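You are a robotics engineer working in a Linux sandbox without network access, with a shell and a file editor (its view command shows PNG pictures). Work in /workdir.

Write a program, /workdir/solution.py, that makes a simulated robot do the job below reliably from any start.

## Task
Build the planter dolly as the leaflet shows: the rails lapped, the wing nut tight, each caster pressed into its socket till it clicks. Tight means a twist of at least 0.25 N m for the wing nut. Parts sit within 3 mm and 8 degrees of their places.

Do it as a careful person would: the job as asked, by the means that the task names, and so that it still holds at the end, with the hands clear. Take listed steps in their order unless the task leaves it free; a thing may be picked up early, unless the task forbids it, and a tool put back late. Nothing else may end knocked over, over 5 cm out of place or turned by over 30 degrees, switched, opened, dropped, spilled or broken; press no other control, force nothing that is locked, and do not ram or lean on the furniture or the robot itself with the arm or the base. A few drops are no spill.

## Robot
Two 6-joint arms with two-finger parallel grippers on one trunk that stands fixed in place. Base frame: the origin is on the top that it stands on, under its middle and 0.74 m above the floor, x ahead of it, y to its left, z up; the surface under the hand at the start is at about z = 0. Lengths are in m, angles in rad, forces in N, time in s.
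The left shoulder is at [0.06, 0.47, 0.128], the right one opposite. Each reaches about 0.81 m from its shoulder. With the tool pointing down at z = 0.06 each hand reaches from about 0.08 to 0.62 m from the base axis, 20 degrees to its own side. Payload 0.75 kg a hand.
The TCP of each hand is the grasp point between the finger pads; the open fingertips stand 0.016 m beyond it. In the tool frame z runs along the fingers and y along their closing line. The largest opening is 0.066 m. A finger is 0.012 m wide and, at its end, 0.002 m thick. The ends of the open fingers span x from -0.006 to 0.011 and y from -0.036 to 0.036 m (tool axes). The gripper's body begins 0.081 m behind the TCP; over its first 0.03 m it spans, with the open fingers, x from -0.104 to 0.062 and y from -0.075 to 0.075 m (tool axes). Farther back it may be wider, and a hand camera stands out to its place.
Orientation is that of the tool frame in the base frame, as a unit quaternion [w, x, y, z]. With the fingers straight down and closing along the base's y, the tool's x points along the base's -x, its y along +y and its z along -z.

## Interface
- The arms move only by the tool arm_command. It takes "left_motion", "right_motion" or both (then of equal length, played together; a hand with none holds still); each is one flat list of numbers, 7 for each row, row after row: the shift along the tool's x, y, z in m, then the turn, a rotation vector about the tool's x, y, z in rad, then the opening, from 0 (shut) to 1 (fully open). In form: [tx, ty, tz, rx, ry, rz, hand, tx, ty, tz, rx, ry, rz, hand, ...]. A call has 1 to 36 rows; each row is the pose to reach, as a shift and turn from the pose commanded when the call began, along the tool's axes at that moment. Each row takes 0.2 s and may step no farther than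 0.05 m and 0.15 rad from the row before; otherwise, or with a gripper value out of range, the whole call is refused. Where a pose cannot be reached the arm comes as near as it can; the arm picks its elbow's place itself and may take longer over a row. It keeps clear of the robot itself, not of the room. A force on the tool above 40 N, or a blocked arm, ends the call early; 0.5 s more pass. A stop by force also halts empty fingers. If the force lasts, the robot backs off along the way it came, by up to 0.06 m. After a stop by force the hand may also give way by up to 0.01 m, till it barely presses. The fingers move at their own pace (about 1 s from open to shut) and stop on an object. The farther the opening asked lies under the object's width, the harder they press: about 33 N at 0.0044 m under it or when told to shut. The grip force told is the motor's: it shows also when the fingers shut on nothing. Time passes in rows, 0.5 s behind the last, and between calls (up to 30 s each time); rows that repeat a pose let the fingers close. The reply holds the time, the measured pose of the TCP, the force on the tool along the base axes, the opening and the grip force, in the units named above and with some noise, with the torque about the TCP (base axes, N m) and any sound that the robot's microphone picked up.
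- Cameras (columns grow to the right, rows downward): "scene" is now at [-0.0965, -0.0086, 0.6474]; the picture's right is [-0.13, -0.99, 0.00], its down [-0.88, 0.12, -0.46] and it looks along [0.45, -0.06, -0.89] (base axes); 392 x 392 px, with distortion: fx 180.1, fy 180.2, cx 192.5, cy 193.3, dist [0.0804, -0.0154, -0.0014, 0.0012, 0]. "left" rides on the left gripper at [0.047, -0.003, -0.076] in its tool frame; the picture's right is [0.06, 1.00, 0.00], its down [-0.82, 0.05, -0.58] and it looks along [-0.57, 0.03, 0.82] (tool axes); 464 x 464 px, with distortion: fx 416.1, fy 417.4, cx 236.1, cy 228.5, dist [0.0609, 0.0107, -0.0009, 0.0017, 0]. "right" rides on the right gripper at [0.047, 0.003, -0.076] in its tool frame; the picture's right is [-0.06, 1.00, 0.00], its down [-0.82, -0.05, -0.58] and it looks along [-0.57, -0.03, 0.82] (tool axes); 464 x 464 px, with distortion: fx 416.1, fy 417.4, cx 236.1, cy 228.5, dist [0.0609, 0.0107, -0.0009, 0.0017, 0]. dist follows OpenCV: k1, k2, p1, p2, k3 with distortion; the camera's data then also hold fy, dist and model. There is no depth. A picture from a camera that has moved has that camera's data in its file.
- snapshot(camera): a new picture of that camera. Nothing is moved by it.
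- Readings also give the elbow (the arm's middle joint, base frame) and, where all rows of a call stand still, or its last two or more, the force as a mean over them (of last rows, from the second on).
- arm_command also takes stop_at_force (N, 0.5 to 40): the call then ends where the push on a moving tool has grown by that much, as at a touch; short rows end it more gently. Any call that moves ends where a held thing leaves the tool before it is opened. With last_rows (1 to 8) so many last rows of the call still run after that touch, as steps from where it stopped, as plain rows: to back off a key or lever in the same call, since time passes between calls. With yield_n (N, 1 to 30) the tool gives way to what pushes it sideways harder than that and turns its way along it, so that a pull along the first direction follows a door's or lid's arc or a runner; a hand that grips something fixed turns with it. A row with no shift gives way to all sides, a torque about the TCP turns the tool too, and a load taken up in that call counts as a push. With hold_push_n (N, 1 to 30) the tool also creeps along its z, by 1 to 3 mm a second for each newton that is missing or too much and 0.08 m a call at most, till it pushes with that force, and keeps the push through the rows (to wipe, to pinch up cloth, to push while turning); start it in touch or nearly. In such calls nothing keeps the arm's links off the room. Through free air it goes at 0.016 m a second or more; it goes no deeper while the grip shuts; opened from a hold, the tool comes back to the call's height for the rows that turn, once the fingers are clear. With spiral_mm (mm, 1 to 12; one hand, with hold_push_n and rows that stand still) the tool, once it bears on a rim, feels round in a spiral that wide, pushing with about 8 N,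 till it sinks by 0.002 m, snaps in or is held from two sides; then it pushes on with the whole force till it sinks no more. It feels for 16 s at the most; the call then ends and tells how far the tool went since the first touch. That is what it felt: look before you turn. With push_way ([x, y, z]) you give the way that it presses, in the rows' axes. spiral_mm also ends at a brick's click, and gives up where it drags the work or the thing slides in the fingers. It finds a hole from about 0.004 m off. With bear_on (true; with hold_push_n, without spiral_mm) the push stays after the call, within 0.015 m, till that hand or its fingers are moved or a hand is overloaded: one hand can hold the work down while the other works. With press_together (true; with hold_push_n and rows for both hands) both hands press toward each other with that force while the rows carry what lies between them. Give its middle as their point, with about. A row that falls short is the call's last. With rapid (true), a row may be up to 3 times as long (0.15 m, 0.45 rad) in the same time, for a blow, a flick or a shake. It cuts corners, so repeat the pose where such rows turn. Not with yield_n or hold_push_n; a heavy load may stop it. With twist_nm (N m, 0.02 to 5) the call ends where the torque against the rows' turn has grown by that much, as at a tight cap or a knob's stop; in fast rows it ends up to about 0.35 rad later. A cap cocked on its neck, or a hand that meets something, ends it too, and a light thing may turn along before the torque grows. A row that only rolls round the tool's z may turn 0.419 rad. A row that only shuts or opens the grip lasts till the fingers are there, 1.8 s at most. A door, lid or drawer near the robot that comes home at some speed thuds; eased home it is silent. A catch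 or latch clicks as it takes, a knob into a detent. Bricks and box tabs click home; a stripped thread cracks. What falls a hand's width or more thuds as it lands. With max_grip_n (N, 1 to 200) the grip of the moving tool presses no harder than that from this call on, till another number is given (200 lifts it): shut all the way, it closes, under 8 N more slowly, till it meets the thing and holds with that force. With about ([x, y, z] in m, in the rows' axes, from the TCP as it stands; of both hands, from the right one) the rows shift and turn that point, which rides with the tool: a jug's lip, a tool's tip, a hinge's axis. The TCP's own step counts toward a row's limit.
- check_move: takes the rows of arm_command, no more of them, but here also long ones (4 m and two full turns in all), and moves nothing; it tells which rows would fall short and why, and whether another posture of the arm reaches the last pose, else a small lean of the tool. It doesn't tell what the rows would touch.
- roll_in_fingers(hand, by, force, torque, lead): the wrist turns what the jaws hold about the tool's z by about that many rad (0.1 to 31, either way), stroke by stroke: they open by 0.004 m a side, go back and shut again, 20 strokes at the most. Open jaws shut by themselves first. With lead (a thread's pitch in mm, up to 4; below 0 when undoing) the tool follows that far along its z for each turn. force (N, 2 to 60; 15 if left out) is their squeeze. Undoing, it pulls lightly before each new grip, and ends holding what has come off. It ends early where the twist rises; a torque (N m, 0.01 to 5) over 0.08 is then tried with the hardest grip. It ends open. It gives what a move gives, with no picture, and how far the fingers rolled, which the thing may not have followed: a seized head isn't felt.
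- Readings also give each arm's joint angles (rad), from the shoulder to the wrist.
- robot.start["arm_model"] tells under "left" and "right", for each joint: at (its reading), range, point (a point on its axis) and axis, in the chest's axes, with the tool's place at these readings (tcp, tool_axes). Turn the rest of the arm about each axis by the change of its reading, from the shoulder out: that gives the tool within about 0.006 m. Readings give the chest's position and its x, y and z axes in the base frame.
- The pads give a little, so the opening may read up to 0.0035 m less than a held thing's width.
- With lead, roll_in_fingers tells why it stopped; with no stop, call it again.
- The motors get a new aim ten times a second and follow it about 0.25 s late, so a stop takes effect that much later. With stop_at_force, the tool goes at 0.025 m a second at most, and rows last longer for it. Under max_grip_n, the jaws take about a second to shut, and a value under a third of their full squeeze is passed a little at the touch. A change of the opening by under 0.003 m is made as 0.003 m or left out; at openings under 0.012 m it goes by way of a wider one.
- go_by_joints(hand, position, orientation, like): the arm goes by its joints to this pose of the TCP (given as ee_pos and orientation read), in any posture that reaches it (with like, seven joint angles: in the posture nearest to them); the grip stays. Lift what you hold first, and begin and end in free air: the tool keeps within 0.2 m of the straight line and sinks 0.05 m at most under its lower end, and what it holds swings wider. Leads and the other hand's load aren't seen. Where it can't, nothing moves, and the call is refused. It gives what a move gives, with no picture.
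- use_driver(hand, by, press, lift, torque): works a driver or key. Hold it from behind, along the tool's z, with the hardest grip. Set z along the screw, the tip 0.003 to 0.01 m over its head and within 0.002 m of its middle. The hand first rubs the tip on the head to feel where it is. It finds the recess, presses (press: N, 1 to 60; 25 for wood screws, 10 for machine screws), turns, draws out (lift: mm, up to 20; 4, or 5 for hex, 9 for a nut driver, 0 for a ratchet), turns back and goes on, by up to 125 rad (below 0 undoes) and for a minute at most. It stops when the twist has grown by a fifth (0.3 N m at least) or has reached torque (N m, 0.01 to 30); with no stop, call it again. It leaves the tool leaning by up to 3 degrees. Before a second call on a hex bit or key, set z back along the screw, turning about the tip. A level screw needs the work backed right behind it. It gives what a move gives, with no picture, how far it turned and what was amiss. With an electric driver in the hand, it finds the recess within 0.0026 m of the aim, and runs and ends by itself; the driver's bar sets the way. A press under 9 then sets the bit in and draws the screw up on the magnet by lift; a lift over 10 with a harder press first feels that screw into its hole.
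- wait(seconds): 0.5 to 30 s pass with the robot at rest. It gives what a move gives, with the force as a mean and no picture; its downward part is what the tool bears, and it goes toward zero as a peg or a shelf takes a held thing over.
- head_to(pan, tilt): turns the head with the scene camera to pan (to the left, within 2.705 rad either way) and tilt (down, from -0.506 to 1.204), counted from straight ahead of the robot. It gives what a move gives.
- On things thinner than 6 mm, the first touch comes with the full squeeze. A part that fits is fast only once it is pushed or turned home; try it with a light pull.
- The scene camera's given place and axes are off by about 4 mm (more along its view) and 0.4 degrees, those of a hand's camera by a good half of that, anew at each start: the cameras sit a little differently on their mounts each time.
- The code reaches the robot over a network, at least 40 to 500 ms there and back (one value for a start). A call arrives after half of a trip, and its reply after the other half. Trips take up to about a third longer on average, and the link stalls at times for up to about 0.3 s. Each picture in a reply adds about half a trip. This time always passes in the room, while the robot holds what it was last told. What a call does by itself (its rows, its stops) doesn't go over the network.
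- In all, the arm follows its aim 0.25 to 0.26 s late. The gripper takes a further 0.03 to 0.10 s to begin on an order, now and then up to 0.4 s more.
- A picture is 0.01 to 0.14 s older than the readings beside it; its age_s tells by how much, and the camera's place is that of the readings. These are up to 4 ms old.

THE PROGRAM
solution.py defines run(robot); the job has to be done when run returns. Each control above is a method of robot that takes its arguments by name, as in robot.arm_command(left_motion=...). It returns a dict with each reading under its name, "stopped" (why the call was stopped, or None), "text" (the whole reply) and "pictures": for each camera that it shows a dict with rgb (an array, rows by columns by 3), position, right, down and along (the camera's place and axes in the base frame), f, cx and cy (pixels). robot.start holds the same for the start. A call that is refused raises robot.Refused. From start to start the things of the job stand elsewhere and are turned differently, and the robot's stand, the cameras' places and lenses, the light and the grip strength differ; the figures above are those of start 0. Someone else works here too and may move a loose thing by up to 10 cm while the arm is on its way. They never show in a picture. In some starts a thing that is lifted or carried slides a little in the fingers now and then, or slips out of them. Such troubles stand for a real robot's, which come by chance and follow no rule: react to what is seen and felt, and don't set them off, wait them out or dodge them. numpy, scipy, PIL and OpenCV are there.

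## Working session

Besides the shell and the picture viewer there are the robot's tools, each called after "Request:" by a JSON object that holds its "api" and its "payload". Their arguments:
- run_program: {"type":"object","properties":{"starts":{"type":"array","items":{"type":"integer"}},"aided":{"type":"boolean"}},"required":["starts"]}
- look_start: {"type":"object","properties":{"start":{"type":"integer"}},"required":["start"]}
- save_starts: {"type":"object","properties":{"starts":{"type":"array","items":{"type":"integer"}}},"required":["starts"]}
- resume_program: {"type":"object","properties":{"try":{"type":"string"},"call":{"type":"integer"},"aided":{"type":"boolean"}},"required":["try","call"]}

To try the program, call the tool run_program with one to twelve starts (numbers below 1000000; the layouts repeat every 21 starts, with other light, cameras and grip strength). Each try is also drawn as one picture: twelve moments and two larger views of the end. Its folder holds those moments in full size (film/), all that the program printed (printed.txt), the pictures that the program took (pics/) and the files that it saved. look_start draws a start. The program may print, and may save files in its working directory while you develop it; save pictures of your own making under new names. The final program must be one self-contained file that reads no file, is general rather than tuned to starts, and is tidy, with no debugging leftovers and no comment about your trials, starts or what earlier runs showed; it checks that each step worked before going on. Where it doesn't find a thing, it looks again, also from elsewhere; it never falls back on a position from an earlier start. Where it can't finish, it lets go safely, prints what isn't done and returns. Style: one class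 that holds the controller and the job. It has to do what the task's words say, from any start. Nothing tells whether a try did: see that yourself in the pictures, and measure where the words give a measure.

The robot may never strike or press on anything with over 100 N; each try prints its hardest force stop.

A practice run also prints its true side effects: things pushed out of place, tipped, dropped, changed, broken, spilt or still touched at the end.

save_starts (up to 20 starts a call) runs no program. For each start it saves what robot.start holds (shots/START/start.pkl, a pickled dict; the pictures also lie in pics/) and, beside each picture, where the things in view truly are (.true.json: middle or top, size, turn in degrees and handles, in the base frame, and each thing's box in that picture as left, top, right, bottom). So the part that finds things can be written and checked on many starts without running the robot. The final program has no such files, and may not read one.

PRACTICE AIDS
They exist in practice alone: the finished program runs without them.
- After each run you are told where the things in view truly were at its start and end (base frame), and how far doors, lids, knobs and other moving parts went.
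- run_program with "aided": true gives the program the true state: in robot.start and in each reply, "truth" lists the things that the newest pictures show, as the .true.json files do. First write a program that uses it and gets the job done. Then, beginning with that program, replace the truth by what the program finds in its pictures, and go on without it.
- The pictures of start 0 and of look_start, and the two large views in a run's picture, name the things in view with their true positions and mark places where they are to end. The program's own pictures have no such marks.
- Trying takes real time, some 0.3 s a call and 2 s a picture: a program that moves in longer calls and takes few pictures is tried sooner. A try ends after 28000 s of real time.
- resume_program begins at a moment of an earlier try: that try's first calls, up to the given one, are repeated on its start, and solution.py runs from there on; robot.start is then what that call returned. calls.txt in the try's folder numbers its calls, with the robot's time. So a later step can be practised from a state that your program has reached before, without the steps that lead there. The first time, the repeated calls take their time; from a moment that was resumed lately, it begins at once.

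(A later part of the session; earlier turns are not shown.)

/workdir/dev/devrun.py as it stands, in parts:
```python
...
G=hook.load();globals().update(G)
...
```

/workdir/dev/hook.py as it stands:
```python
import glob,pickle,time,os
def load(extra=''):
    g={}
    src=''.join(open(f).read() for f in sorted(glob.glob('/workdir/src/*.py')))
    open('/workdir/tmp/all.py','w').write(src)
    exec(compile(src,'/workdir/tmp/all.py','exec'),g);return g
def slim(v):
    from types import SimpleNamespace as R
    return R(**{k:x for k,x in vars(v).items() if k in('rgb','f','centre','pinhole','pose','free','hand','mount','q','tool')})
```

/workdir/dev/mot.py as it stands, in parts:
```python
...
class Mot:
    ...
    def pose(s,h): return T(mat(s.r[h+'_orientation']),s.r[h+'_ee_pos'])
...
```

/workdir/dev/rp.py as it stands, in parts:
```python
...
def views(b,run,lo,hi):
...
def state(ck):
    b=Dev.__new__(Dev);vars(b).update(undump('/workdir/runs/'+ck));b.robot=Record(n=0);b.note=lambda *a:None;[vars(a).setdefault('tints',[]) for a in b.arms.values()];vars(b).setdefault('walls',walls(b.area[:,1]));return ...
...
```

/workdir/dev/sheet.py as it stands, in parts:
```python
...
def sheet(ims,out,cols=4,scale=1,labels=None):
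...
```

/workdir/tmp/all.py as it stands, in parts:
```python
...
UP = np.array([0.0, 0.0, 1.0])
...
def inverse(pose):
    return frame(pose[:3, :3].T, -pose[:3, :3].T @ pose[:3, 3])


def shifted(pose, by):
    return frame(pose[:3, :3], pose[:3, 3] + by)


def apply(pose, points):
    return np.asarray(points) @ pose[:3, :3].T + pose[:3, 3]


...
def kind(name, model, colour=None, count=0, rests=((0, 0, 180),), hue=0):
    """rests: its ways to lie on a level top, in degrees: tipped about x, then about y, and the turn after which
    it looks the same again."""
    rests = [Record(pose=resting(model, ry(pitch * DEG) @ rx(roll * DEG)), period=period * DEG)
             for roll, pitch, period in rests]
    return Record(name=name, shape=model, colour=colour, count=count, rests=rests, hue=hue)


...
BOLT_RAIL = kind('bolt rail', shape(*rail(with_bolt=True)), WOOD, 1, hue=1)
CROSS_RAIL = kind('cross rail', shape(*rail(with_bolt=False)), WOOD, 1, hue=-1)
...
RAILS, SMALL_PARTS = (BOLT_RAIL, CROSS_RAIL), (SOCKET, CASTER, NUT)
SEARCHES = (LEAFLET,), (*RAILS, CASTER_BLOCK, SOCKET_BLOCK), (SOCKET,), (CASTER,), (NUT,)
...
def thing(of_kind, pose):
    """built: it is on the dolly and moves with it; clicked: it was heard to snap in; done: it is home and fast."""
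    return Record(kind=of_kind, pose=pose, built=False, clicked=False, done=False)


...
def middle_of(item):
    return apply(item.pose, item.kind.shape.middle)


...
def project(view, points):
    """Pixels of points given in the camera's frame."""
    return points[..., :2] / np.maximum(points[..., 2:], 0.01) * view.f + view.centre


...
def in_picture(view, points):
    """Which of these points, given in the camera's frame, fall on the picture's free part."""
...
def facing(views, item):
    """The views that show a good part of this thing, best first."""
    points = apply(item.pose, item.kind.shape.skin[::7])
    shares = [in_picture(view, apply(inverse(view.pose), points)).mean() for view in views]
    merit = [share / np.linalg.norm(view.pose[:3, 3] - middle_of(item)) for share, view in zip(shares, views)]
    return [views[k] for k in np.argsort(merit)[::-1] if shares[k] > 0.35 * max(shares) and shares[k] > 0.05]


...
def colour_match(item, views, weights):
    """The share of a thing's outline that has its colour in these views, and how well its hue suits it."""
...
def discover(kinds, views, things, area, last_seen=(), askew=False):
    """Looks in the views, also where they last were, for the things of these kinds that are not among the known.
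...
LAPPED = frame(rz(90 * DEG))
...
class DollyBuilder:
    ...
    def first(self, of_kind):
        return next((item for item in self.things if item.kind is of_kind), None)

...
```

```bash
cd /workdir; cat dev/devrun.py; cat dev/m.py dev/sheet.py; cat runs/059_start54/printed.txt | cut -c1-260 | head -80
```

```text
"""dev harness: checkpoints, overlays, logging"""
import sys,time,pickle,os,io,traceback
sys.path.insert(0,'/workdir/dev')
import hook
G=hook.load();globals().update(G)
np.set_printoptions(precision=2,suppress=True,linewidth=200)
def registry():
    R={}
    for n,v in G.items():
        if isinstance(v,Record) and hasattr(v,'shape'): R['k:'+v.name]=v
        if isinstance(v,list) and v and isinstance(v[0],Record) and hasattr(v[0],'spot'):
            for i,g in enumerate(v): R[f'{n}:{i}']=g
    for n,l in GRASPS.items():
        for i,g in enumerate(l): R[f'g:{n}:{i}']=g
    return R
REG=registry();IDS={id(v):k for k,v in REG.items() if k.startswith('k:')}
class P(pickle.Pickler):
    def persistent_id(s,o): return IDS.get(id(o))
class U(pickle.Unpickler):
    def persistent_load(s,k): return REG[k]
def dump(o,f): P(open(f,'wb')).dump(o)
def undump(f): return U(open(f,'rb')).load()
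class Proxy:
    def __init__(s,robot,n=0): s.r=robot;s.n=n;s.start=robot.start;s.Refused=robot.Refused;s.log=open('replies.txt','w');s.truth=None
    def __getattr__(s,name):
        f=getattr(s.r,name)
        def call(**k):
            s.n+=1
            r=f(**k)
            if r.get('truth'): s.truth=r['truth']
            opt={a:b for a,b in k.items() if 'motion' not in a}
            rows=[len(b)//7 for a,b in k.items() if 'motion' in a]
            if name!='snapshot': s.log.write(f'#{s.n} {name} {rows} {opt}\n{r.get("text")}\n');s.log.flush()
            return r
        return call
def fmt(x):
    if isinstance(x,np.ndarray) and x.shape==(6,): return '[%s mm %s deg]'%((x[:3]*1000).round(1),(x[3:]/DEG).round(1))
    if isinstance(x,float): return '%.3f'%x
    return str(x)
def overlay(view,pairs,scale=2):
    im=cv2.resize(view.rgb,None,fx=scale,fy=scale,interpolation=cv2.INTER_CUBIC)
    for model,pose,col in pairs:
        for p in edge_samples(model,pose,view,(),6).pixels: cv2.circle(im,tuple(int(round(v)) for v in (p+.5)*scale-.5),1,col,-1)
    return im
class Dev(DollyBuilder):
    def say(s,*a):
        line=' '.join([f'#{s.robot.n}',*[fmt(x) for x in a]]);open('detail.txt','a').write(line+'\n')
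        if a[0] not in s.quiet: print(line,flush=True)
    quiet=('settle','feed','sighted','held','shut','down','stroke')
    def note(s,what,*a):
        if what in('sighted','held'):
            item,view,found,extra=a
            before=item.pose if what=='sighted' else view.tool@s.arms[view.hand].grip
            d=np.r_[apply(found.pose,item.kind.shape.middle)-apply(before,item.kind.shape.middle),to_twist(found.pose@inverse(before))[3:]]
            s.say(what,item.kind.name,'score %.2f/%.2f'%(found.score,found.weakest),extra,*([d] if what=='sighted' else []))
            name=f'v{s.robot.n:03d}_{what}'
            cv2.imwrite(name+'.jpg',overlay(view,[(item.kind.shape,before,(255,0,0)),(item.kind.shape,found.pose,(0,255,0))])[:,:,::-1])
            dump((hook.slim(view),item.kind,before,found.pose,[thing(o.kind,o.pose) for o in s.things if o is not item],s.arms[view.hand].width),name+'.pkl')
        else: s.say(what,*a)
    def ck(s,label=''):
        dump({k:v for k,v in vars(s).items() if k!='robot'},f'ck{s.robot.n}.pkl');s.say('CK',label,'t=%.0f'%s.reply['time_s'])
    def status(s,hand,label=''):
        r=s.reply;s.say(label,(s.tool(hand)[:3,3]*1000).round(1),'F',np.array(r[hand+'_contact_force']),'M',np.array(r[hand+'_moment']),'w %.1f'%(r[hand+'_width']*1000),r['stopped'] or '')
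    def shot(s,hand,name=None):
        v=s.look(hand);cv2.imwrite(name or f'v{s.robot.n:03d}_shot.jpg',cv2.resize(v.rgb,None,fx=2,fy=2,interpolation=cv2.INTER_CUBIC)[:,:,::-1]);return v
def begin(robot,ck=None):
    if ck is None:
        b=Dev(Proxy(robot))
        for a in b.arms.values(): a.given_mount=a.mount
        return b
    b=Dev.__new__(Dev);vars(b).update(undump('/workdir/runs/'+ck));b.robot=Proxy(robot,int(ck.split('/ck')[1][:-4]));b.mishaps=Counter();[vars(a).setdefault('tints',[]) for a in b.arms.values()];vars(b).setdefault('in_work',thing(CASTER,np.eye(4)));[vars(i).setdefault('clicked',False) for i in b.things];vars(b).setdefault('walls',walls(b.area[:,1]));return b
def full(robot,ck=None,until=None):
    b=begin(robot,ck);adv=lambda:DollyBuilder.advance(b);sur=lambda:DollyBuilder.survey(b)
    def advance():
        r=adv();b.ck();return r and not (until and b.first(until).done)
    def survey():
        if ck and not b.robot.__dict__.get('once'): b.robot.once=1;return
        try: sur()
        finally: b.say('survey',[(i.kind.name[:3],(middle_of(i)*1000).round().astype(int).tolist()) for i in b.things])
        b.ck()
    Dev.advance=lambda s:advance();Dev.survey=lambda s:survey()
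    b.quiet=Dev.quiet+('CK','press','survey','insert')
    b.build();b.say('END t=%.0f cpu=%.0f'%(b.reply['time_s'],time.process_time()))
    return b
def rearm(b,run):
    a=undump(f'/workdir/runs/{run}/arms.pkl')
    for h in HANDS:
        for k in('given_mount','mount','correction','base'): setattr(b.arms[h],k,getattr(a[h],k))
def butter(p,most=4):
    """practice only: let go of carried things now and then"""
    rng=np.random.default_rng(int(os.getcwd().split('start')[-1].split('/')[0])+int(time.time())%1000 if 'start' in os.getcwd() else None);S=Record(armed=False,n=0)
    def pick(s,item,way):
        DollyBuilder.pick(s,item,way);S.armed=rng.random()<p and S.n<most
    def send(s,hand,poses,**o):
        arm=s.arms[hand]
        if S.armed and arm.held and len(poses)>4:
            S.armed=False;S.n+=1;k=int(rng.integers(2,len(poses)-1));wide=opening_for(arm.width+.012)
            rows=[float(v) for i,pose in enumerate(poses[:k+3]) for v in (*to_twist(pose),wide if i>=k else arm.opening)]
            s.read(s.robot.arm_command(**{f'{hand}_motion':rows}));arm.play=np.zeros(6);s.say('DROP',arm.held.kind.name,s.tool(hand)[:3,3]*1000);poses=[np.eye(4)];o={}
        DollyBuilder.send(s,hand,poses,**o)
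    Dev.pick=pick;Dev.send=send
def railfall(most=3):
    """practice only: drop rails early in their carries"""
    rng=np.random.default_rng(int(time.time())%1000+int(os.getcwd().split('start')[-1].split('/')[0]) if 'start' in os.getcwd() else None);S=Record(armed=False,n=0)
    def pick(s,item,way):
        DollyBuilder.pick(s,item,way);S.armed=item.kind in RAILS and S.n<most and item.pose[2,2]>.9
    def send(s,hand,poses,**o):
        arm=s.arms[hand]
        if S.armed and arm.held and len(poses)>6:
            S.armed=False;S.n+=1;k=int(rng.integers(4,min(len(poses)-1,14)));wide=opening_for(arm.width+.008)
            rows=[float(v) for i,pose in enumerate(poses[:k+3]) for v in (*to_twist(pose),wide if i>=k else arm.opening)]
            s.read(s.robot.arm_command(**{f'{hand}_motion':rows}));arm.play=np.zeros(6);s.say('DROP',arm.held.kind.name,s.tool(hand)[:3,3]*1000);poses=[np.eye(4)];o={}
        DollyBuilder.send(s,hand,poses,**o)
    Dev.pick=pick;Dev.send=send
import sys,glob,cv2
from sheet import sheet
# usage: m.py cols scale files...
fs=[f for a in sys.argv[3:] for f in sorted(glob.glob(a))]
sheet([cv2.imread(f)[:,:,::-1] for f in fs],'/workdir/tmp/a.png',int(sys.argv[1]),float(sys.argv[2]),[f.split('/')[-1][:-4] for f in fs])
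import pickle,sys,numpy as np,cv2
def sheet(ims,out,cols=4,scale=1,labels=None):
    ims=[cv2.resize(np.ascontiguousarray(i),None,fx=scale,fy=scale,interpolation=cv2.INTER_CUBIC if scale>1 else cv2.INTER_AREA) for i in ims]
    h=max(i.shape[0] for i in ims);w=max(i.shape[1] for i in ims);rows=-(-len(ims)//cols)
    W=np.zeros((rows*h,cols*w,3),np.uint8)
    for k,i in enumerate(ims):
        if labels: cv2.putText(i,str(labels[k]),(3,14),0,0.5,(255,255,0),1)
        W[k//cols*h:k//cols*h+i.shape[0],k%cols*w:k%cols*w+i.shape[1]]=i
    cv2.imwrite(out,W[:,:,::-1])
Setback: the cross rail slipped out of the fingers
Setback: the bolt rail is not where it was
Setback: the rails, the blocks and the leaflet could not all be found
Setback: the rails, the blocks and the leaflet could not all be found
Setback: the rails, the blocks and the leaflet could not all be found
Setback: the rails, the blocks and the leaflet could not all be found
Setback: the rails, the blocks and the leaflet could not all be found
Setback: the rails, the blocks and the leaflet could not all be found
Not fitted: 1 x cross rail, 1 x wing nut, 4 x socket, 4 x caster
#1597 END t=4551 cpu=763
```

```bash
cd /workdir; grep -v "settle\|feed" runs/059_start54/detail.txt | cut -c1-330 | head -60; ls runs/059_start54 | head -50; ls runs/059_start54/film
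```

```text
#71 survey [('lea', [704, 130, 133]), ('cro', [84, 227, 13]), ('bol', [420, 112, 20]), ('cas', [216, -112, 18]), ('cas', [322, -151, 18]), ('soc', [281, 429, 13]), ('soc', [378, 280, 16]), ('soc', [455, 543, 16]), ('soc', [355, 425, 15]), ('soc', [398, 377, 16]), ('cas', [100, -80, 14]), ('cas', [113, 18, 14]), ('cas', [289, -29
#71 CK  t=159
#75 sighted bolt rail score 0.72/0.54 0.969 [[ 0.4  0.1 -0.6] mm [ 0.  -0.   0.1] deg]
#81 shut left [[-0.9  0.4  0.3] mm [ 0.2 -0.1  0.3] deg] 44.700
#84 held bolt rail score 0.64/0.42 [[-0.7  0.1  0.3] mm [0.3 0.1 0.1] deg]
#87 down left [[ 0.6  0.3 -0.6] mm [ 0.1 -0.1  0. ] deg]
#89 CK  t=228
#92 sighted cross rail score 0.79/0.71 0.995 [[ 0.3 -0.2  0.4] mm [ 0.  -0.  -0.1] deg]
#99 shut left [[-0.   0.5 -0.4] mm [0.2 0.6 0. ] deg] 44.700
#102 held cross rail score 0.75/0.66 [[-0.7  0.   0.2] mm [-0.1 -0.1 -0. ] deg]
#102 sighted bolt rail score 0.62/0.60 0.936 [[ 0.1 -0.2 -0.5] mm [-0.   0.   0.1] deg]
#314 survey [('lea', [703, 129, 133]), ('soc', [280, 429, 12]), ('cas', [217, -112, 18]), ('cas', [322, -152, 17]), ('bol', [285, 136, 30]), ('cro', [290, 108, 12]), ('soc', [455, 543, 16]), ('soc', [398, 377, 15]), ('soc', [355, 425, 16]), ('soc', [378, 280, 15]), ('cas', [289, -289, 13]), ('cas', [427, -109, 13]), ('cas', [99,
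#314 CK  t=835
#318 sighted bolt rail score 0.78/0.46 0.998 [[-2.8  0.3 -1. ] mm [ 0.  -0.1 -0.1] deg]
#322 shut left [[-0.1  0.7  0.9] mm [-0.2  0.  -0. ] deg] 44.700
#325 held bolt rail score 0.77/0.57 [[0.4 0.1 1.9] mm [-0.1  0.5  0.3] deg]
#329 down left [[-3.1  1.1  1.9] mm [-0.5 -0.5 -0.1] deg]
#335 sighted bolt rail score 0.54/0.02 1.000 [[ 0.4  2.9 -0. ] mm [-0.  -0.   0.1] deg]
#545 survey [('lea', [703, 129, 133]), ('soc', [280, 429, 12]), ('cas', [217, -112, 18]), ('cas', [322, -152, 17]), ('bol', [131, 186, 150]), ('cro', [290, 108, 12]), ('soc', [455, 543, 16]), ('soc', [398, 377, 15]), ('soc', [355, 425, 16]), ('soc', [378, 280, 15]), ('cas', [289, -289, 13]), ('cas', [427, -109, 13]), ('cas', [99
#755 survey [('lea', [703, 129, 133]), ('soc', [280, 429, 12]), ('cas', [217, -112, 18]), ('cas', [322, -152, 17]), ('bol', [131, 186, 150]), ('cro', [290, 108, 12]), ('soc', [455, 543, 16]), ('soc', [398, 377, 15]), ('soc', [355, 425, 16]), ('soc', [378, 280, 15]), ('cas', [289, -289, 13]), ('cas', [427, -109, 13]), ('cas', [99
#965 survey [('lea', [703, 129, 133]), ('soc', [280, 429, 12]), ('cas', [217, -112, 18]), ('cas', [322, -152, 17]), ('bol', [131, 186, 150]), ('cro', [290, 108, 12]), ('soc', [455, 543, 16]), ('soc', [398, 377, 15]), ('soc', [355, 425, 16]), ('soc', [378, 280, 15]), ('cas', [289, -289, 13]), ('cas', [427, -109, 13]), ('cas', [99
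#1175 survey [('lea', [703, 129, 133]), ('soc', [280, 429, 12]), ('cas', [217, -112, 18]), ('cas', [322, -152, 17]), ('bol', [131, 186, 150]), ('cro', [290, 108, 12]), ('soc', [455, 543, 16]), ('soc', [398, 377, 15]), ('soc', [355, 425, 16]), ('soc', [378, 280, 15]), ('cas', [289, -289, 13]), ('cas', [427, -109, 13]), ('cas', [9
#1385 survey [('lea', [703, 129, 133]), ('soc', [280, 429, 12]), ('cas', [217, -112, 18]), ('cas', [322, -152, 17]), ('bol', [131, 186, 150]), ('cro', [290, 108, 12]), ('soc', [455, 543, 16]), ('soc', [398, 377, 15]), ('soc', [355, 425, 16]), ('soc', [378, 280, 15]), ('cas', [289, -289, 13]), ('cas', [427, -109, 13]), ('cas', [9
#1595 survey [('lea', [703, 129, 133]), ('soc', [280, 429, 12]), ('cas', [217, -112, 18]), ('cas', [322, -152, 17]), ('bol', [131, 186, 150]), ('cro', [290, 108, 12]), ('soc', [455, 543, 16]), ('soc', [398, 377, 15]), ('soc', [355, 425, 16]), ('soc', [378, 280, 15]), ('cas', [289, -289, 13]), ('cas', [427, -109, 13]), ('cas', [9
#1597 END t=4551 cpu=763
calls.txt
ck314.pkl
ck71.pkl
ck89.pkl
detail.txt
film
film.png
pics
printed.txt
replies.txt
solution.py
v075_sighted.jpg
v075_sighted.pkl
v084_held.jpg
v084_held.pkl
v092_sighted.jpg
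v092_sighted.pkl
v102_held.jpg
v102_held.pkl
v102_sighted.jpg
v102_sighted.pkl
v318_sighted.jpg
v318_sighted.pkl
v325_held.jpg
v325_held.pkl
v335_sighted.jpg
v335_sighted.pkl
00_0s.png
01_87s.png
02_152s.png
03_387s.png
04_818s.png
05_1134s.png
06_1567s.png
07_1930s.png
08_2669s.png
09_3653s.png
10_4052s.png
11_4551s.png
```

```bash
cd /workdir; grep -A22 "^#10[34] " runs/059_start54/replies.txt | cut -c1-200 | grep -v "^right\|joint\|chest\|elbow"; python3 dev/m.py 2 0.6 runs/059_start54/v102_held.jpg runs/059_start54/v318_sighted.jpg runs/059_start54/v325_held.jpg runs/059_start54/v335_sighted.jpg
```

```text
#103 arm_command [8] {}
time_s: 255.5
left_ee_pos: [0.2825, 0.1227, 0.0995]
left_orientation: [-0.007, 0.996, 0.091, -0.001]
left_contact_force: [-0.5, 0.0, 0.3]
left_moment: [-0.12, -0.05, 0.02]
left_width: 0.0
left_grip_force: 24.5
head pan, tilt: [0.18, 1.063]
stopped in row 7 (left hand): the held thing left the tool; the commanded pose is now the measured one
#104 arm_command [1] {}
time_s: 256.9
left_ee_pos: [0.2826, 0.1227, 0.0995]
left_orientation: [-0.007, 0.996, 0.091, -0.001]
left_contact_force: [-0.5, -0.1, 1.9]
left_mean force: [-0.42, 0.18, -0.25]
left_moment: [0.0, 0.06, 0.02]
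left_width: 0.014
left_grip_force: 0.0
```

View /workdir/tmp/a.png

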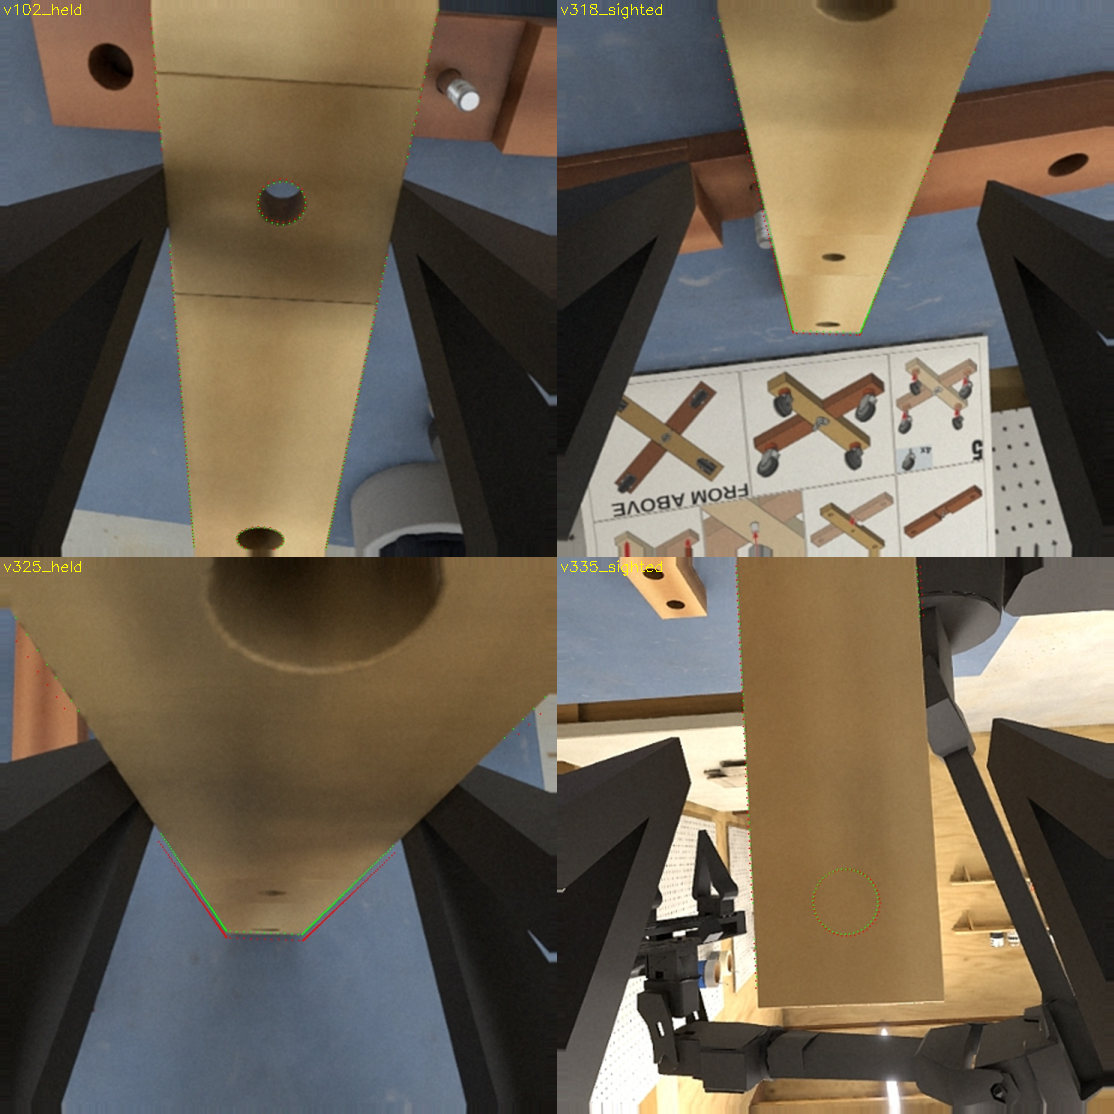

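```bash
cd /workdir/dev; cat hook.py; cat > k1.py <<'E'
from rp import *
run='059_start54'
b=state(run+'/ck89.pkl')
V=views(b,run,105,314);print(len(V))
import hook
loose=[i for i in b.things if not i.done]
print([(i.kind.name[:3],(middle_of(i)*1000).round().astype(int).tolist()) for i in loose if i.kind in RAILS])
b.first(CROSS_RAIL).pose=shifted(b.first(BOLT_RAIL).pose@LAPPED,UP*0.06)
ex=G['examined']
def examined2(item,views,things,weights):
    m=ex(item,views,things,weights)
    if item.kind in RAILS:
        ch=facing(views,item)[:4]
        sh,hue=colour_match(item,ch,[w for view in ch for v,w in zip(views,weights) if v is view])
        print(item.kind.name,(middle_of(item)*1000).round(),'up',item.pose[2,:3].round(2),'merit %.2f share %.2f hue %.3f'%(m,sh,hue))
    return m
G['examined']=examined2
for n in (22,44,66):
    print('views',n)
    found=discover(SEARCHES[0],V[:n],b.robot_parts,b.area,loose)
    found+=discover(SEARCHES[1],V[:n],found+b.robot_parts,b.area,loose)
    print([(i.kind.name[:3],(middle_of(i)*1000).round().astype(int).tolist()) for i in found])
E
time python3 k1.py
```

```text
import glob,pickle,time,os
def load(extra=''):
    g={}
    src=''.join(open(f).read() for f in sorted(glob.glob('/workdir/src/*.py')))
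    open('/workdir/tmp/all.py','w').write(src)
    exec(compile(src,'/workdir/tmp/all.py','exec'),g);return g
def slim(v):
    from types import SimpleNamespace as R
    return R(**{k:x for k,x in vars(v).items() if k in('rgb','f','centre','pinhole','pose','free','hand','mount','q','tool')})
66
[('cro', [84, 227, 13]), ('bol', [290, 111, 20])]
views 22
bolt rail [281. 136.  20.] up [ 0. -0.  1.] merit 0.09 share 0.89 hue -0.063
bolt rail [290. 109.  19.] up [ 0. -0.  1.] merit 0.57 share 0.98 hue 0.039
bolt rail [321. -72.  21.] up [ 0. -0.  1.] merit 0.20 share 0.89 hue 0.003
bolt rail [308.   6.  20.] up [ 0. -0.  1.] merit 0.26 share 0.87 hue 0.022
bolt rail [277. 379.  20.] up [-0.  0.  1.] merit 0.13 share 0.71 hue -0.013
bolt rail [278. 352.  20.] up [0. 0. 1.] merit 0.19 share 0.73 hue -0.004
cross rail [290. 109.  12.] up [ 0. -0.  1.] merit 0.50 share 0.98 hue -0.039
cross rail [321. -72.  13.] up [ 0. -0.  1.] merit 0.22 share 0.88 hue -0.003
cross rail [309.  -0.  12.] up [-0. -0.  1.] merit 0.28 share 0.87 hue -0.022
cross rail [277. 379.  13.] up [-0. -0.  1.] merit 0.17 share 0.71 hue 0.013
cross rail [278. 356.  13.] up [0. 0. 1.] merit 0.18 share 0.73 hue 0.006
cross rail [281. 446.  13.] up [-0. -0.  1.] merit 0.38 share 0.71 hue 0.030
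cross rail [289. 107.  73.] up [-0.  0.  1.] merit 0.06 share 0.40 hue 0.029
bolt rail [290. 109.  19.] up [ 0. -0.  1.] merit 0.57 share 0.98 hue 0.039
bolt rail [285. 137.  28.] up [-0.1  -0.15 -0.98] merit 0.54 share 1.00 hue -0.069
bolt rail [290. 109.  19.] up [ 0.   -0.02  1.  ] merit 0.58 share 0.98 hue 0.039
bolt rail [320. -63.  22.] up [-0.12  0.04 -0.99] merit 0.28 share 0.83 hue 0.015
bolt rail [308.   5.  19.] up [ 0.   -0.01  1.  ] merit 0.26 share 0.87 hue 0.022
cross rail [290. 109.  12.] up [ 0.   -0.01  1.  ] merit 0.51 share 0.98 hue -0.039
cross rail [321. -73.  16.] up [-0.04 -0.05  1.  ] merit 0.24 share 0.88 hue -0.002
cross rail [309.  -1.  12.] up [ 0.   -0.01  1.  ] merit 0.28 share 0.87 hue -0.022
[('lea', [704, 130, 133]), ('cas', [217, -112, 18]), ('cas', [322, -152, 18]), ('soc', [281, 429, 13]), ('bol', [290, 109, 19])]
views 44
bolt rail [286. 136.  30.] up [0.01 0.2  0.98] merit 0.23 share 0.97 hue -0.069
bolt rail [290. 108.  20.] up [-0.  0.  1.] merit 0.56 share 0.99 hue 0.042
bolt rail [322. -74.  20.] up [ 0. -0.  1.] merit 0.21 share 0.86 hue 0.005
bolt rail [279. 375.  20.] up [0. 0. 1.] merit 0.19 share 0.74 hue -0.013
bolt rail [281. 434.  20.] up [-0.  0.  1.] merit 0.25 share 0.75 hue -0.029
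bolt rail [281. 470.  20.] up [0. 0. 1.] merit 0.26 share 0.72 hue -0.029
cross rail [290. 108.  12.] up [-0.  0.  1.] merit 0.49 share 0.98 hue -0.042
cross rail [322. -76.  13.] up [ 0. -0.  1.] merit 0.24 share 0.86 hue -0.004
cross rail [304.  27.  12.] up [ 0. -0.  1.] merit 0.27 share 0.86 hue -0.026
cross rail [310.  -2.  12.] up [-0.  0.  1.] merit 0.26 share 0.87 hue -0.023
cross rail [281. 379.  13.] up [-0. -0.  1.] merit 0.38 share 0.74 hue 0.016
cross rail [281. 450.  12.] up [-0. -0.  1.] merit 0.42 share 0.74 hue 0.030
cross rail [288. 110.  73.] up [-0. -0.  1.] merit 0.09 share 0.57 hue 0.054
bolt rail [290. 108.  19.] up [ 0. -0.  1.] merit 0.51 share 0.99 hue 0.042
bolt rail [285. 136.  29.] up [-0.09 -0.17 -0.98] merit 0.56 share 1.00 hue -0.070
bolt rail [290. 108.  19.] up [0.   0.02 1.  ] merit 0.50 share 0.99 hue 0.042
bolt rail [321. -72.  23.] up [-0.03 -0.01  1.  ] merit 0.21 share 0.86 hue 0.005
cross rail [290. 108.  12.] up [0.   0.02 1.  ] merit 0.43 share 0.98 hue -0.042
cross rail [322. -75.  15.] up [-0.02 -0.01  1.  ] merit 0.23 share 0.86 hue -0.004
cross rail [304.  28.  14.] up [-0.03 -0.01  1.  ] merit 0.25 share 0.86 hue -0.025
cross rail [308.   7.  31.] up [ 0.06 -0.1  -0.99] merit 0.17 share 0.85 hue -0.017
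[('lea', [702, 129, 133]), ('cas', [217, -112, 17]), ('soc', [280, 429, 12]), ('cas', [322, -152, 17]), ('bol', [290, 108, 20])]
views 66
bolt rail [287. 134.  43.] up [-0.1   0.17  0.98] merit 0.50 share 1.00 hue -0.079
bolt rail [290. 108.  19.] up [0. 0. 1.] merit 0.55 share 0.99 hue 0.045
bolt rail [322. -76.  21.] up [0. 0. 1.] merit 0.21 share 0.86 hue 0.003
bolt rail [306.  16.  20.] up [0. 0. 1.] merit 0.26 share 0.87 hue 0.017
bolt rail [280. 379.  19.] up [-0.  0.  1.] merit 0.31 share 0.74 hue -0.016
bolt rail [277. 261.  20.] up [-0.  0.  1.] merit 0.16 share 0.73 hue 0.011
cross rail [290. 108.  12.] up [0. 0. 1.] merit 0.45 share 0.98 hue -0.045
cross rail [322. -76.  14.] up [0. 0. 1.] merit 0.23 share 0.86 hue -0.004
cross rail [304.  27.  12.] up [0. 0. 1.] merit 0.30 share 0.87 hue -0.021
cross rail [310.  -3.  12.] up [-0.  0.  1.] merit 0.28 share 0.87 hue -0.019
cross rail [281. 379.  12.] up [-0.  0.  1.] merit 0.41 share 0.74 hue 0.016
cross rail [280. 450.  12.] up [ 0. -0.  1.] merit 0.41 share 0.71 hue 0.029
cross rail [288. 112.  73.] up [-0.  0.  1.] merit 0.10 share 0.65 hue 0.058
bolt rail [290. 108.  19.] up [-0.  0.  1.] merit 0.55 share 0.99 hue 0.045
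bolt rail [285. 136.  30.] up [-0.1  -0.17 -0.98] merit 0.63 share 1.00 hue -0.079
bolt rail [290. 108.  19.] up [-0.    0.01  1.  ] merit 0.55 share 0.99 hue 0.045
bolt rail [320. -63.  21.] up [-0.1   0.   -0.99] merit 0.30 share 0.85 hue 0.010
bolt rail [307.  15.  21.] up [0.   0.03 1.  ] merit 0.25 share 0.87 hue 0.017
bolt rail [279. 261.  20.] up [-0.    0.01  1.  ] merit 0.18 share 0.73 hue 0.010
cross rail [290. 108.  12.] up [-0.    0.01  1.  ] merit 0.46 share 0.98 hue -0.045
cross rail [322. -75.  16.] up [-0.03  0.02  1.  ] merit 0.23 share 0.85 hue -0.003
cross rail [304.  31.  15.] up [0.   0.03 1.  ] merit 0.26 share 0.87 hue -0.022
cross rail [310.  -4.  15.] up [-0.01  0.03  1.  ] merit 0.25 share 0.87 hue -0.019
[('lea', [703, 129, 133]), ('soc', [280, 429, 12]), ('cas', [217, -112, 18]), ('cas', [322, -152, 17]), ('bol', [285, 136, 30]), ('cro', [290, 108, 12])]
real	1m8.912s
user	1m9.059s
sys	0m0.475s
```

```bash
cd /workdir; grep -v "settle\|feed\|stroke" runs/059_start52/detail.txt | cut -c1-420 | awk -F'[# ]' '$2>820' | head -40; cat runs/059_start52/printed.txt; ls runs/059_start52/ck*
```

```text
#830 insert socket 0 0 18.398 0.291
#832 CK  t=1706
#836 sighted caster score 0.47/0.39 0.877 [[-0.1 -0.2  0.1] mm [-0.  -0.  -0.4] deg]
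#841 shut right [[-0.2 -0.1  0.6] mm [0.1 0.3 0. ] deg] 44.500
#982 survey [('bol', [287, 45, 20]), ('cro', [287, 45, 13]), ('soc', [175, -12, 23]), ('soc', [342, -67, 23]), ('soc', [231, 157, 23]), ('soc', [398, 102, 23]), ('win', [286, 44, 38]), ('lea', [709, -18, 133]), ('soc', [282, 326, 13]), ('cas', [216, -214, 18]), ('cas', [321, -254, 18]), ('cas', [112, 33, 13]), ('cas', [429, -108, 13]), ('cas', [524, -278, 13])]
#982 CK  t=2026
#986 sighted caster score 0.43/0.38 0.988 [[-0.7 -0.6  0.6] mm [-0.  -0.  -1.2] deg]
#990 shut left [[-1.6  1.4  0.6] mm [0.  0.1 0.1] deg] 44.800
#993 held caster score 0.50/0.44 [[-0.9  0.  -0.2] mm [-0.5 -1.2 -1.2] deg]
#993 sighted socket score 0.50/0.46 0.970 [[ 0.6 -0.8  0.1] mm [0. 0. 0.] deg]
#1011 insert caster 0 0 23.246 0.130
#1013 CK  t=2104
#1016 sighted caster score 0.45/0.41 0.996 [[ 1.4 -1.1  2.2] mm [-0.5 -0.1  0.3] deg]
#1026 press 10 [-0.15  0.84  1.86] [ 1.4 -1.5 16.6] False False
#1027 press 13 [-0.55  1.33  0.96] [ 0.7 -2.5 23.8] True False
#1028 CK  t=2127
#1032 sighted caster score 0.44/0.38 0.994 [[-0.1  0.1  0.6] mm [-0.  -0.  -0.6] deg]
#1041 shut right [[0.6 0.4 0.8] mm [-0.  0. -0.] deg] 44.800
#1044 held caster score 0.49/0.46 [[ 0.1  0.2 -0.3] mm [-0.6 -0.5 -0.3] deg]
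#1048 down right [[-0.3 -0.8  0.3] mm [-0.2 -0.3 -0.1] deg]
#1053 sighted caster score 0.47/0.42 0.947 [[-0.5 -0.2 -0.3] mm [ 0.   0.  -0.7] deg]
#1057 shut right [[-1.1 -2.1  0.7] mm [ 0.2  0.2 -0. ] deg] 44.800
#1060 held caster score 0.43/0.41 [[-1.5  0.2  2.4] mm [-0.8 -0.5 -0.5] deg]
#1060 sighted socket score 0.42/0.37 0.986 [[ 0.8 -1.1  0.1] mm [ 0. -0. -0.] deg]
#1079 insert caster 0 0 21.880 0.052
#1081 CK  t=2209
#1085 sighted caster score 0.43/0.41 0.997 [[0.8 1.  2.4] mm [-0.1  0.1 -0.6] deg]
#1097 press 10 [ 0.25 -0.68  1.45] [ 0.7 -0.3 18.3] True False
#1098 CK  t=2235
#1101 sighted caster score 0.42/0.35 0.995 [[-0.1  0.   0.1] mm [-0.   0.   0.4] deg]
#1107 shut right [[0.9 0.8 1.4] mm [-0.3  0.2 -0.1] deg] 44.800
#1110 held caster score 0.40/0.37 [[0.2 0.2 0.4] mm [ 0.5  0.4 -0.2] deg]
#1113 down right [[ 0.  -0.7 -0. ] mm [-0.  -0.1 -0.2] deg]
#1118 sighted caster score 0.47/0.43 0.951 [[-0.4 -1.  -0.5] mm [ 0.   0.  -0.6] deg]
#1122 shut right [[-0.2 -0.4  1. ] mm [-0.3 -0.1 -0. ] deg] 44.500
#1125 held caster score 0.47/0.45 [[-0.8  0.1  1.6] mm [-0.8 -0.8 -0.3] deg]
#1125 sighted socket score 0.52/0.48 0.985 [[-0.   0.7  0.1] mm [-0. -0. -0.] deg]
#1142 insert caster 0 0 22.343 0.120
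#1144 CK  t=2310
#1147 sighted caster score 0.45/0.40 0.995 [[1.  0.7 1.3] mm [ 0.2 -0.   0.2] deg]
Setback: the wing nut slipped out of the fingers
Setback: there was no way to move the wing nut from where it lay
Setback: there was no way to move the wing nut from where it lay
Setback: the caster slipped out of the fingers
Setback: a caster is missing
Setback: a caster is missing
Setback: a caster is missing
Setback: a caster is missing
Setback: a caster is missing
Setback: a caster is missing
Setback: a caster is missing
Setback: a caster is missing
Not fitted: 1 x caster
#2127 END t=4572 cpu=696
runs/059_start52/ck1013.pkl
runs/059_start52/ck1028.pkl
runs/059_start52/ck1081.pkl
runs/059_start52/ck1098.pkl
runs/059_start52/ck1144.pkl
runs/059_start52/ck1159.pkl
runs/059_start52/ck1297.pkl
runs/059_start52/ck140.pkl
runs/059_start52/ck1435.pkl
runs/059_start52/ck1573.pkl
runs/059_start52/ck159.pkl
runs/059_start52/ck1711.pkl
runs/059_start52/ck1849.pkl
runs/059_start52/ck189.pkl
runs/059_start52/ck1987.pkl
runs/059_start52/ck206.pkl
runs/059_start52/ck2125.pkl
runs/059_start52/ck368.pkl
runs/059_start52/ck444.pkl
runs/059_start52/ck520.pkl
runs/059_start52/ck558.pkl
runs/059_start52/ck721.pkl
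runs/059_start52/ck750.pkl
runs/059_start52/ck777.pkl
runs/059_start52/ck803.pkl
runs/059_start52/ck832.pkl
runs/059_start52/ck982.pkl
```

```bash
cd /workdir/dev; cat > k2.py <<'E'
from rp import *
import os
for run in sorted(os.listdir('/workdir/runs')):
    if not run.startswith(('057','059','053','054','055')): continue
    cks=sorted(glob.glob(f'/workdir/runs/{run}/ck*.pkl'),key=lambda f:int(f.split('ck')[-1][:-4]))
    if not cks or int(cks[0].split('ck')[-1][:-4])>80: continue
    b=state(cks[0][len('/workdir/runs/'):]);V=views(b,run,1,71)
    out=[]
    for it in b.things:
        if it.kind.colour==WOOD:
            hs=[]
            for h in HANDS:
                ch=facing([v for v in V if v.hand==h],it)[:4]
                k=Record(**{**vars(it.kind),'hue':1})
                if ch: hs.append('%+.3f'%colour_match(thing(k,it.pose),ch,[v.free.astype(np.float16) for v in ch])[1])
            out.append((it.kind.name[:4],*hs))
    print(run,sorted(out),flush=True)
E
time python3 k2.py
```

```text
053_start22 [('bolt', '+0.073', '+0.073'), ('cast', '-0.020'), ('cast', '-0.049'), ('cros', '-0.057', '-0.060'), ('sock', '-0.029', '-0.030')]
053_start24 [('bolt', '+0.075', '+0.071'), ('cast', '-0.040', '-0.019'), ('cast', '-0.046', '-0.030'), ('cros', '-0.048', '-0.050'), ('sock', '-0.024', '-0.026')]
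053_start26 [('bolt', '+0.070', '+0.068'), ('cast', '-0.035', '-0.028'), ('cast', '-0.048', '-0.035'), ('cros', '-0.065'), ('sock', '-0.032', '-0.030')]
053_start28 [('bolt', '+0.072', '+0.075'), ('cast', '-0.013'), ('cast', '-0.031'), ('cros', '-0.049', '-0.064'), ('sock', '-0.027', '-0.021')]
053_start29 [('bolt', '+0.069', '+0.065'), ('cast', '-0.044', '-0.027'), ('cast', '-0.055', '-0.034'), ('cros', '-0.057', '-0.072'), ('sock', '-0.036', '-0.035')]
053_start30 [('bolt', '+0.062', '+0.061'), ('cast', '-0.036', '-0.058'), ('cast', '-0.049', '-0.045'), ('cros', '-0.066', '-0.046'), ('sock', '-0.043', '-0.059')]
053_start32 [('bolt', '+0.073', '+0.065'), ('cast', '-0.043', '-0.044'), ('cast', '-0.044', '-0.031'), ('cros', '-0.051'), ('sock', '-0.027', '-0.034')]
053_start33 [('bolt', '+0.062', '+0.051'), ('cast', '-0.042', '-0.056'), ('cast', '-0.047', '-0.063'), ('cros', '-0.068', '-0.058'), ('sock', '-0.043', '-0.048')]
053_start34 [('bolt', '+0.067', '+0.059'), ('cast', '-0.050', '-0.041'), ('cast', '-0.051'), ('cros', '-0.070', '-0.071'), ('sock', '-0.044', '-0.028')]
053_start35 [('bolt', '+0.074', '+0.070'), ('cast', '-0.025'), ('cast', '-0.041', '-0.037'), ('cros', '-0.049', '-0.038'), ('sock', '-0.031', '-0.032')]
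053_start36 [('bolt', '+0.078', '+0.074'), ('cast', '-0.028', '-0.027'), ('cast', '-0.032'), ('cros', '-0.043', '-0.041'), ('sock', '-0.022', '-0.033')]
057_start37 [('bolt', '+0.066', '+0.064'), ('cast', '-0.050', '-0.039'), ('cast', '-0.056', '-0.033'), ('cros', '-0.081', '-0.038'), ('sock', '-0.061', '-0.044')]
057_start38 [('bolt', '+0.069', '+0.057'), ('cast', '-0.040', '-0.039'), ('cast', '-0.050'), ('cros', '-0.057'), ('sock', '-0.045', '-0.040')]
057_start40 [('bolt', '+0.070', '+0.067'), ('cast', '-0.022', '-0.038'), ('cast', '-0.027', '-0.021'), ('cros', '-0.056', '-0.073'), ('sock', '-0.037', '-0.032')]
057_start42 [('bolt', '+0.065', '+0.066'), ('cast', '-0.037', '-0.026'), ('cast', '-0.049', '-0.039'), ('cros', '-0.051', '-0.053'), ('sock', '-0.036', '-0.031')]
057_start43 [('bolt', '+0.077', '+0.080'), ('cast', '-0.016', '-0.010'), ('cast', '-0.024'), ('cros', '-0.042', '-0.042'), ('sock', '-0.019', '-0.015')]
057_start44 [('bolt', '+0.071', '+0.067'), ('cast', '-0.034', '-0.044'), ('cast', '-0.036', '-0.031'), ('cros', '-0.059'), ('sock', '-0.025', '-0.022')]
057_start45 [('bolt', '+0.070', '+0.065'), ('cast', '-0.030', '-0.040'), ('cast', '-0.046', '-0.029'), ('cros', '-0.065', '-0.051'), ('sock', '-0.036', '-0.034')]
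057_start46 [('bolt', '+0.068', '+0.071'), ('cast', '-0.016'), ('cast', '-0.034'), ('cros', '-0.052', '-0.055'), ('sock', '-0.026', '-0.027')]
057_start47 [('bolt', '+0.072', '+0.072'), ('cast', '-0.031', '-0.024'), ('cast', '-0.034', '-0.033'), ('cros', '-0.050'), ('sock', '-0.027', '-0.028')]
059_start48 [('bolt', '+0.055', '+0.066'), ('cast', '-0.041'), ('cast', '-0.048', '-0.050'), ('cros', '-0.049', '-0.056'), ('sock', '-0.059', '-0.048')]
059_start49 [('bolt', '+0.069', '+0.075'), ('cast', '-0.017'), ('cast', '-0.036'), ('cros', '-0.054', '-0.058'), ('sock', '-0.029', '-0.023')]
059_start50 [('bolt', '+0.079', '+0.071'), ('cast', '-0.033', '-0.031'), ('cast', '-0.040', '-0.045'), ('cros', '-0.046', '-0.071'), ('sock', '-0.022', '-0.034')]
059_start51 [('bolt', '+0.075', '+0.072'), ('cast', '-0.029', '-0.032'), ('cast', '-0.039', '-0.022'), ('cros', '-0.044', '-0.043'), ('sock', '-0.022', '-0.033')]
059_start53 [('bolt', '+0.069', '+0.041'), ('cast', '-0.041', '-0.062'), ('cast', '-0.047', '-0.073'), ('cros', '-0.065'), ('sock', '-0.033', '-0.061')]
059_start54 [('bolt', '+0.071', '+0.068'), ('cast', '-0.042', '-0.032'), ('cast', '-0.044', '-0.047'), ('cros', '-0.058', '-0.058'), ('sock', '-0.033', '-0.054')]
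059_start56 [('bolt', '+0.071', '+0.070'), ('cast', '-0.022'), ('cast', '-0.040', '-0.037'), ('cros', '-0.050', '-0.053'), ('sock', '-0.030', '-0.028')]
059_start57 [('bolt', '+0.073', '+0.069'), ('cast', '-0.032', '-0.028'), ('cast', '-0.036'), ('cros', '-0.052', '-0.059'), ('sock', '-0.029', '-0.042')]
real	0m23.185s
user	0m23.565s
sys	0m0.933s
```

```bash
cd /workdir/dev; cat > k3.py <<'E'
from rp import *
run='059_start52'
b=state(run+'/ck1159.pkl')
V=views(b,run,1160,1297);print(len(V))
P=np.array([0.368,-0.246,0.024])
ims=[];L=[]
for v in V:
    p=apply(inverse(v.pose),P[None])
    if in_picture(v,p)[0]:
        c,r=np.rint(project(v,p)[0]).astype(int)
        im=np.pad(v.rgb,((60,60),(60,60),(0,0)))[r:r+120,c:c+120].copy()
        g=np.pad(v.colours[GREY],60)[r:r+120,c:c+120]
        im2=im.copy();im2[g]=(0,255,0)
        ims+= [im,im2];L+=[v.n,'']
sheet(ims,'/workdir/tmp/a.png',6,1.6,L)
found=[i for i in b.things]
ex=G['examined']
def examined2(item,views,things,weights):
    p0=middle_of(item)
    m=ex(item,views,things,weights)
    print(item.kind.name,(p0*1000).round(),(middle_of(item)*1000).round(),'up',item.pose[2,:3].round(2),'merit %.2f'%m)
    return m
G['examined']=examined2
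print(discover([CASTER],V,found+b.robot_parts,b.area,askew=True))
E
time python3 k3.py
```

```text
44
caster [ 373. -245.   23.] [ 370. -245.   23.] up [ 1.   -0.   -0.09] merit 0.19
caster [ 374. -227.   23.] [ 371. -225.   24.] up [ 1.    0.   -0.09] merit 0.15
caster [ 374. -243.   15.] [ 375. -240.   15.] up [-0.87  0.    0.5 ] merit 0.14
caster [ 376. -233.   15.] [ 375. -234.   15.] up [-0.87 -0.    0.5 ] merit 0.12
caster [ 367. -246.   14.] [ 365. -245.   14.] up [-0.  1. -0.] merit 0.17
caster [ 376. -249.   14.] [ 374. -247.   15.] up [-0. -1.  0.] merit 0.16
caster [ 374. -246.   19.] [ 373. -246.   19.] up [-0.76 -0.61  0.23] merit 0.28
caster [ 370. -226.   34.] [ 369. -225.   34.] up [ 0.61  0.02 -0.79] merit 0.15
[]
real	0m24.415s
user	0m25.108s
sys	0m0.324s
```

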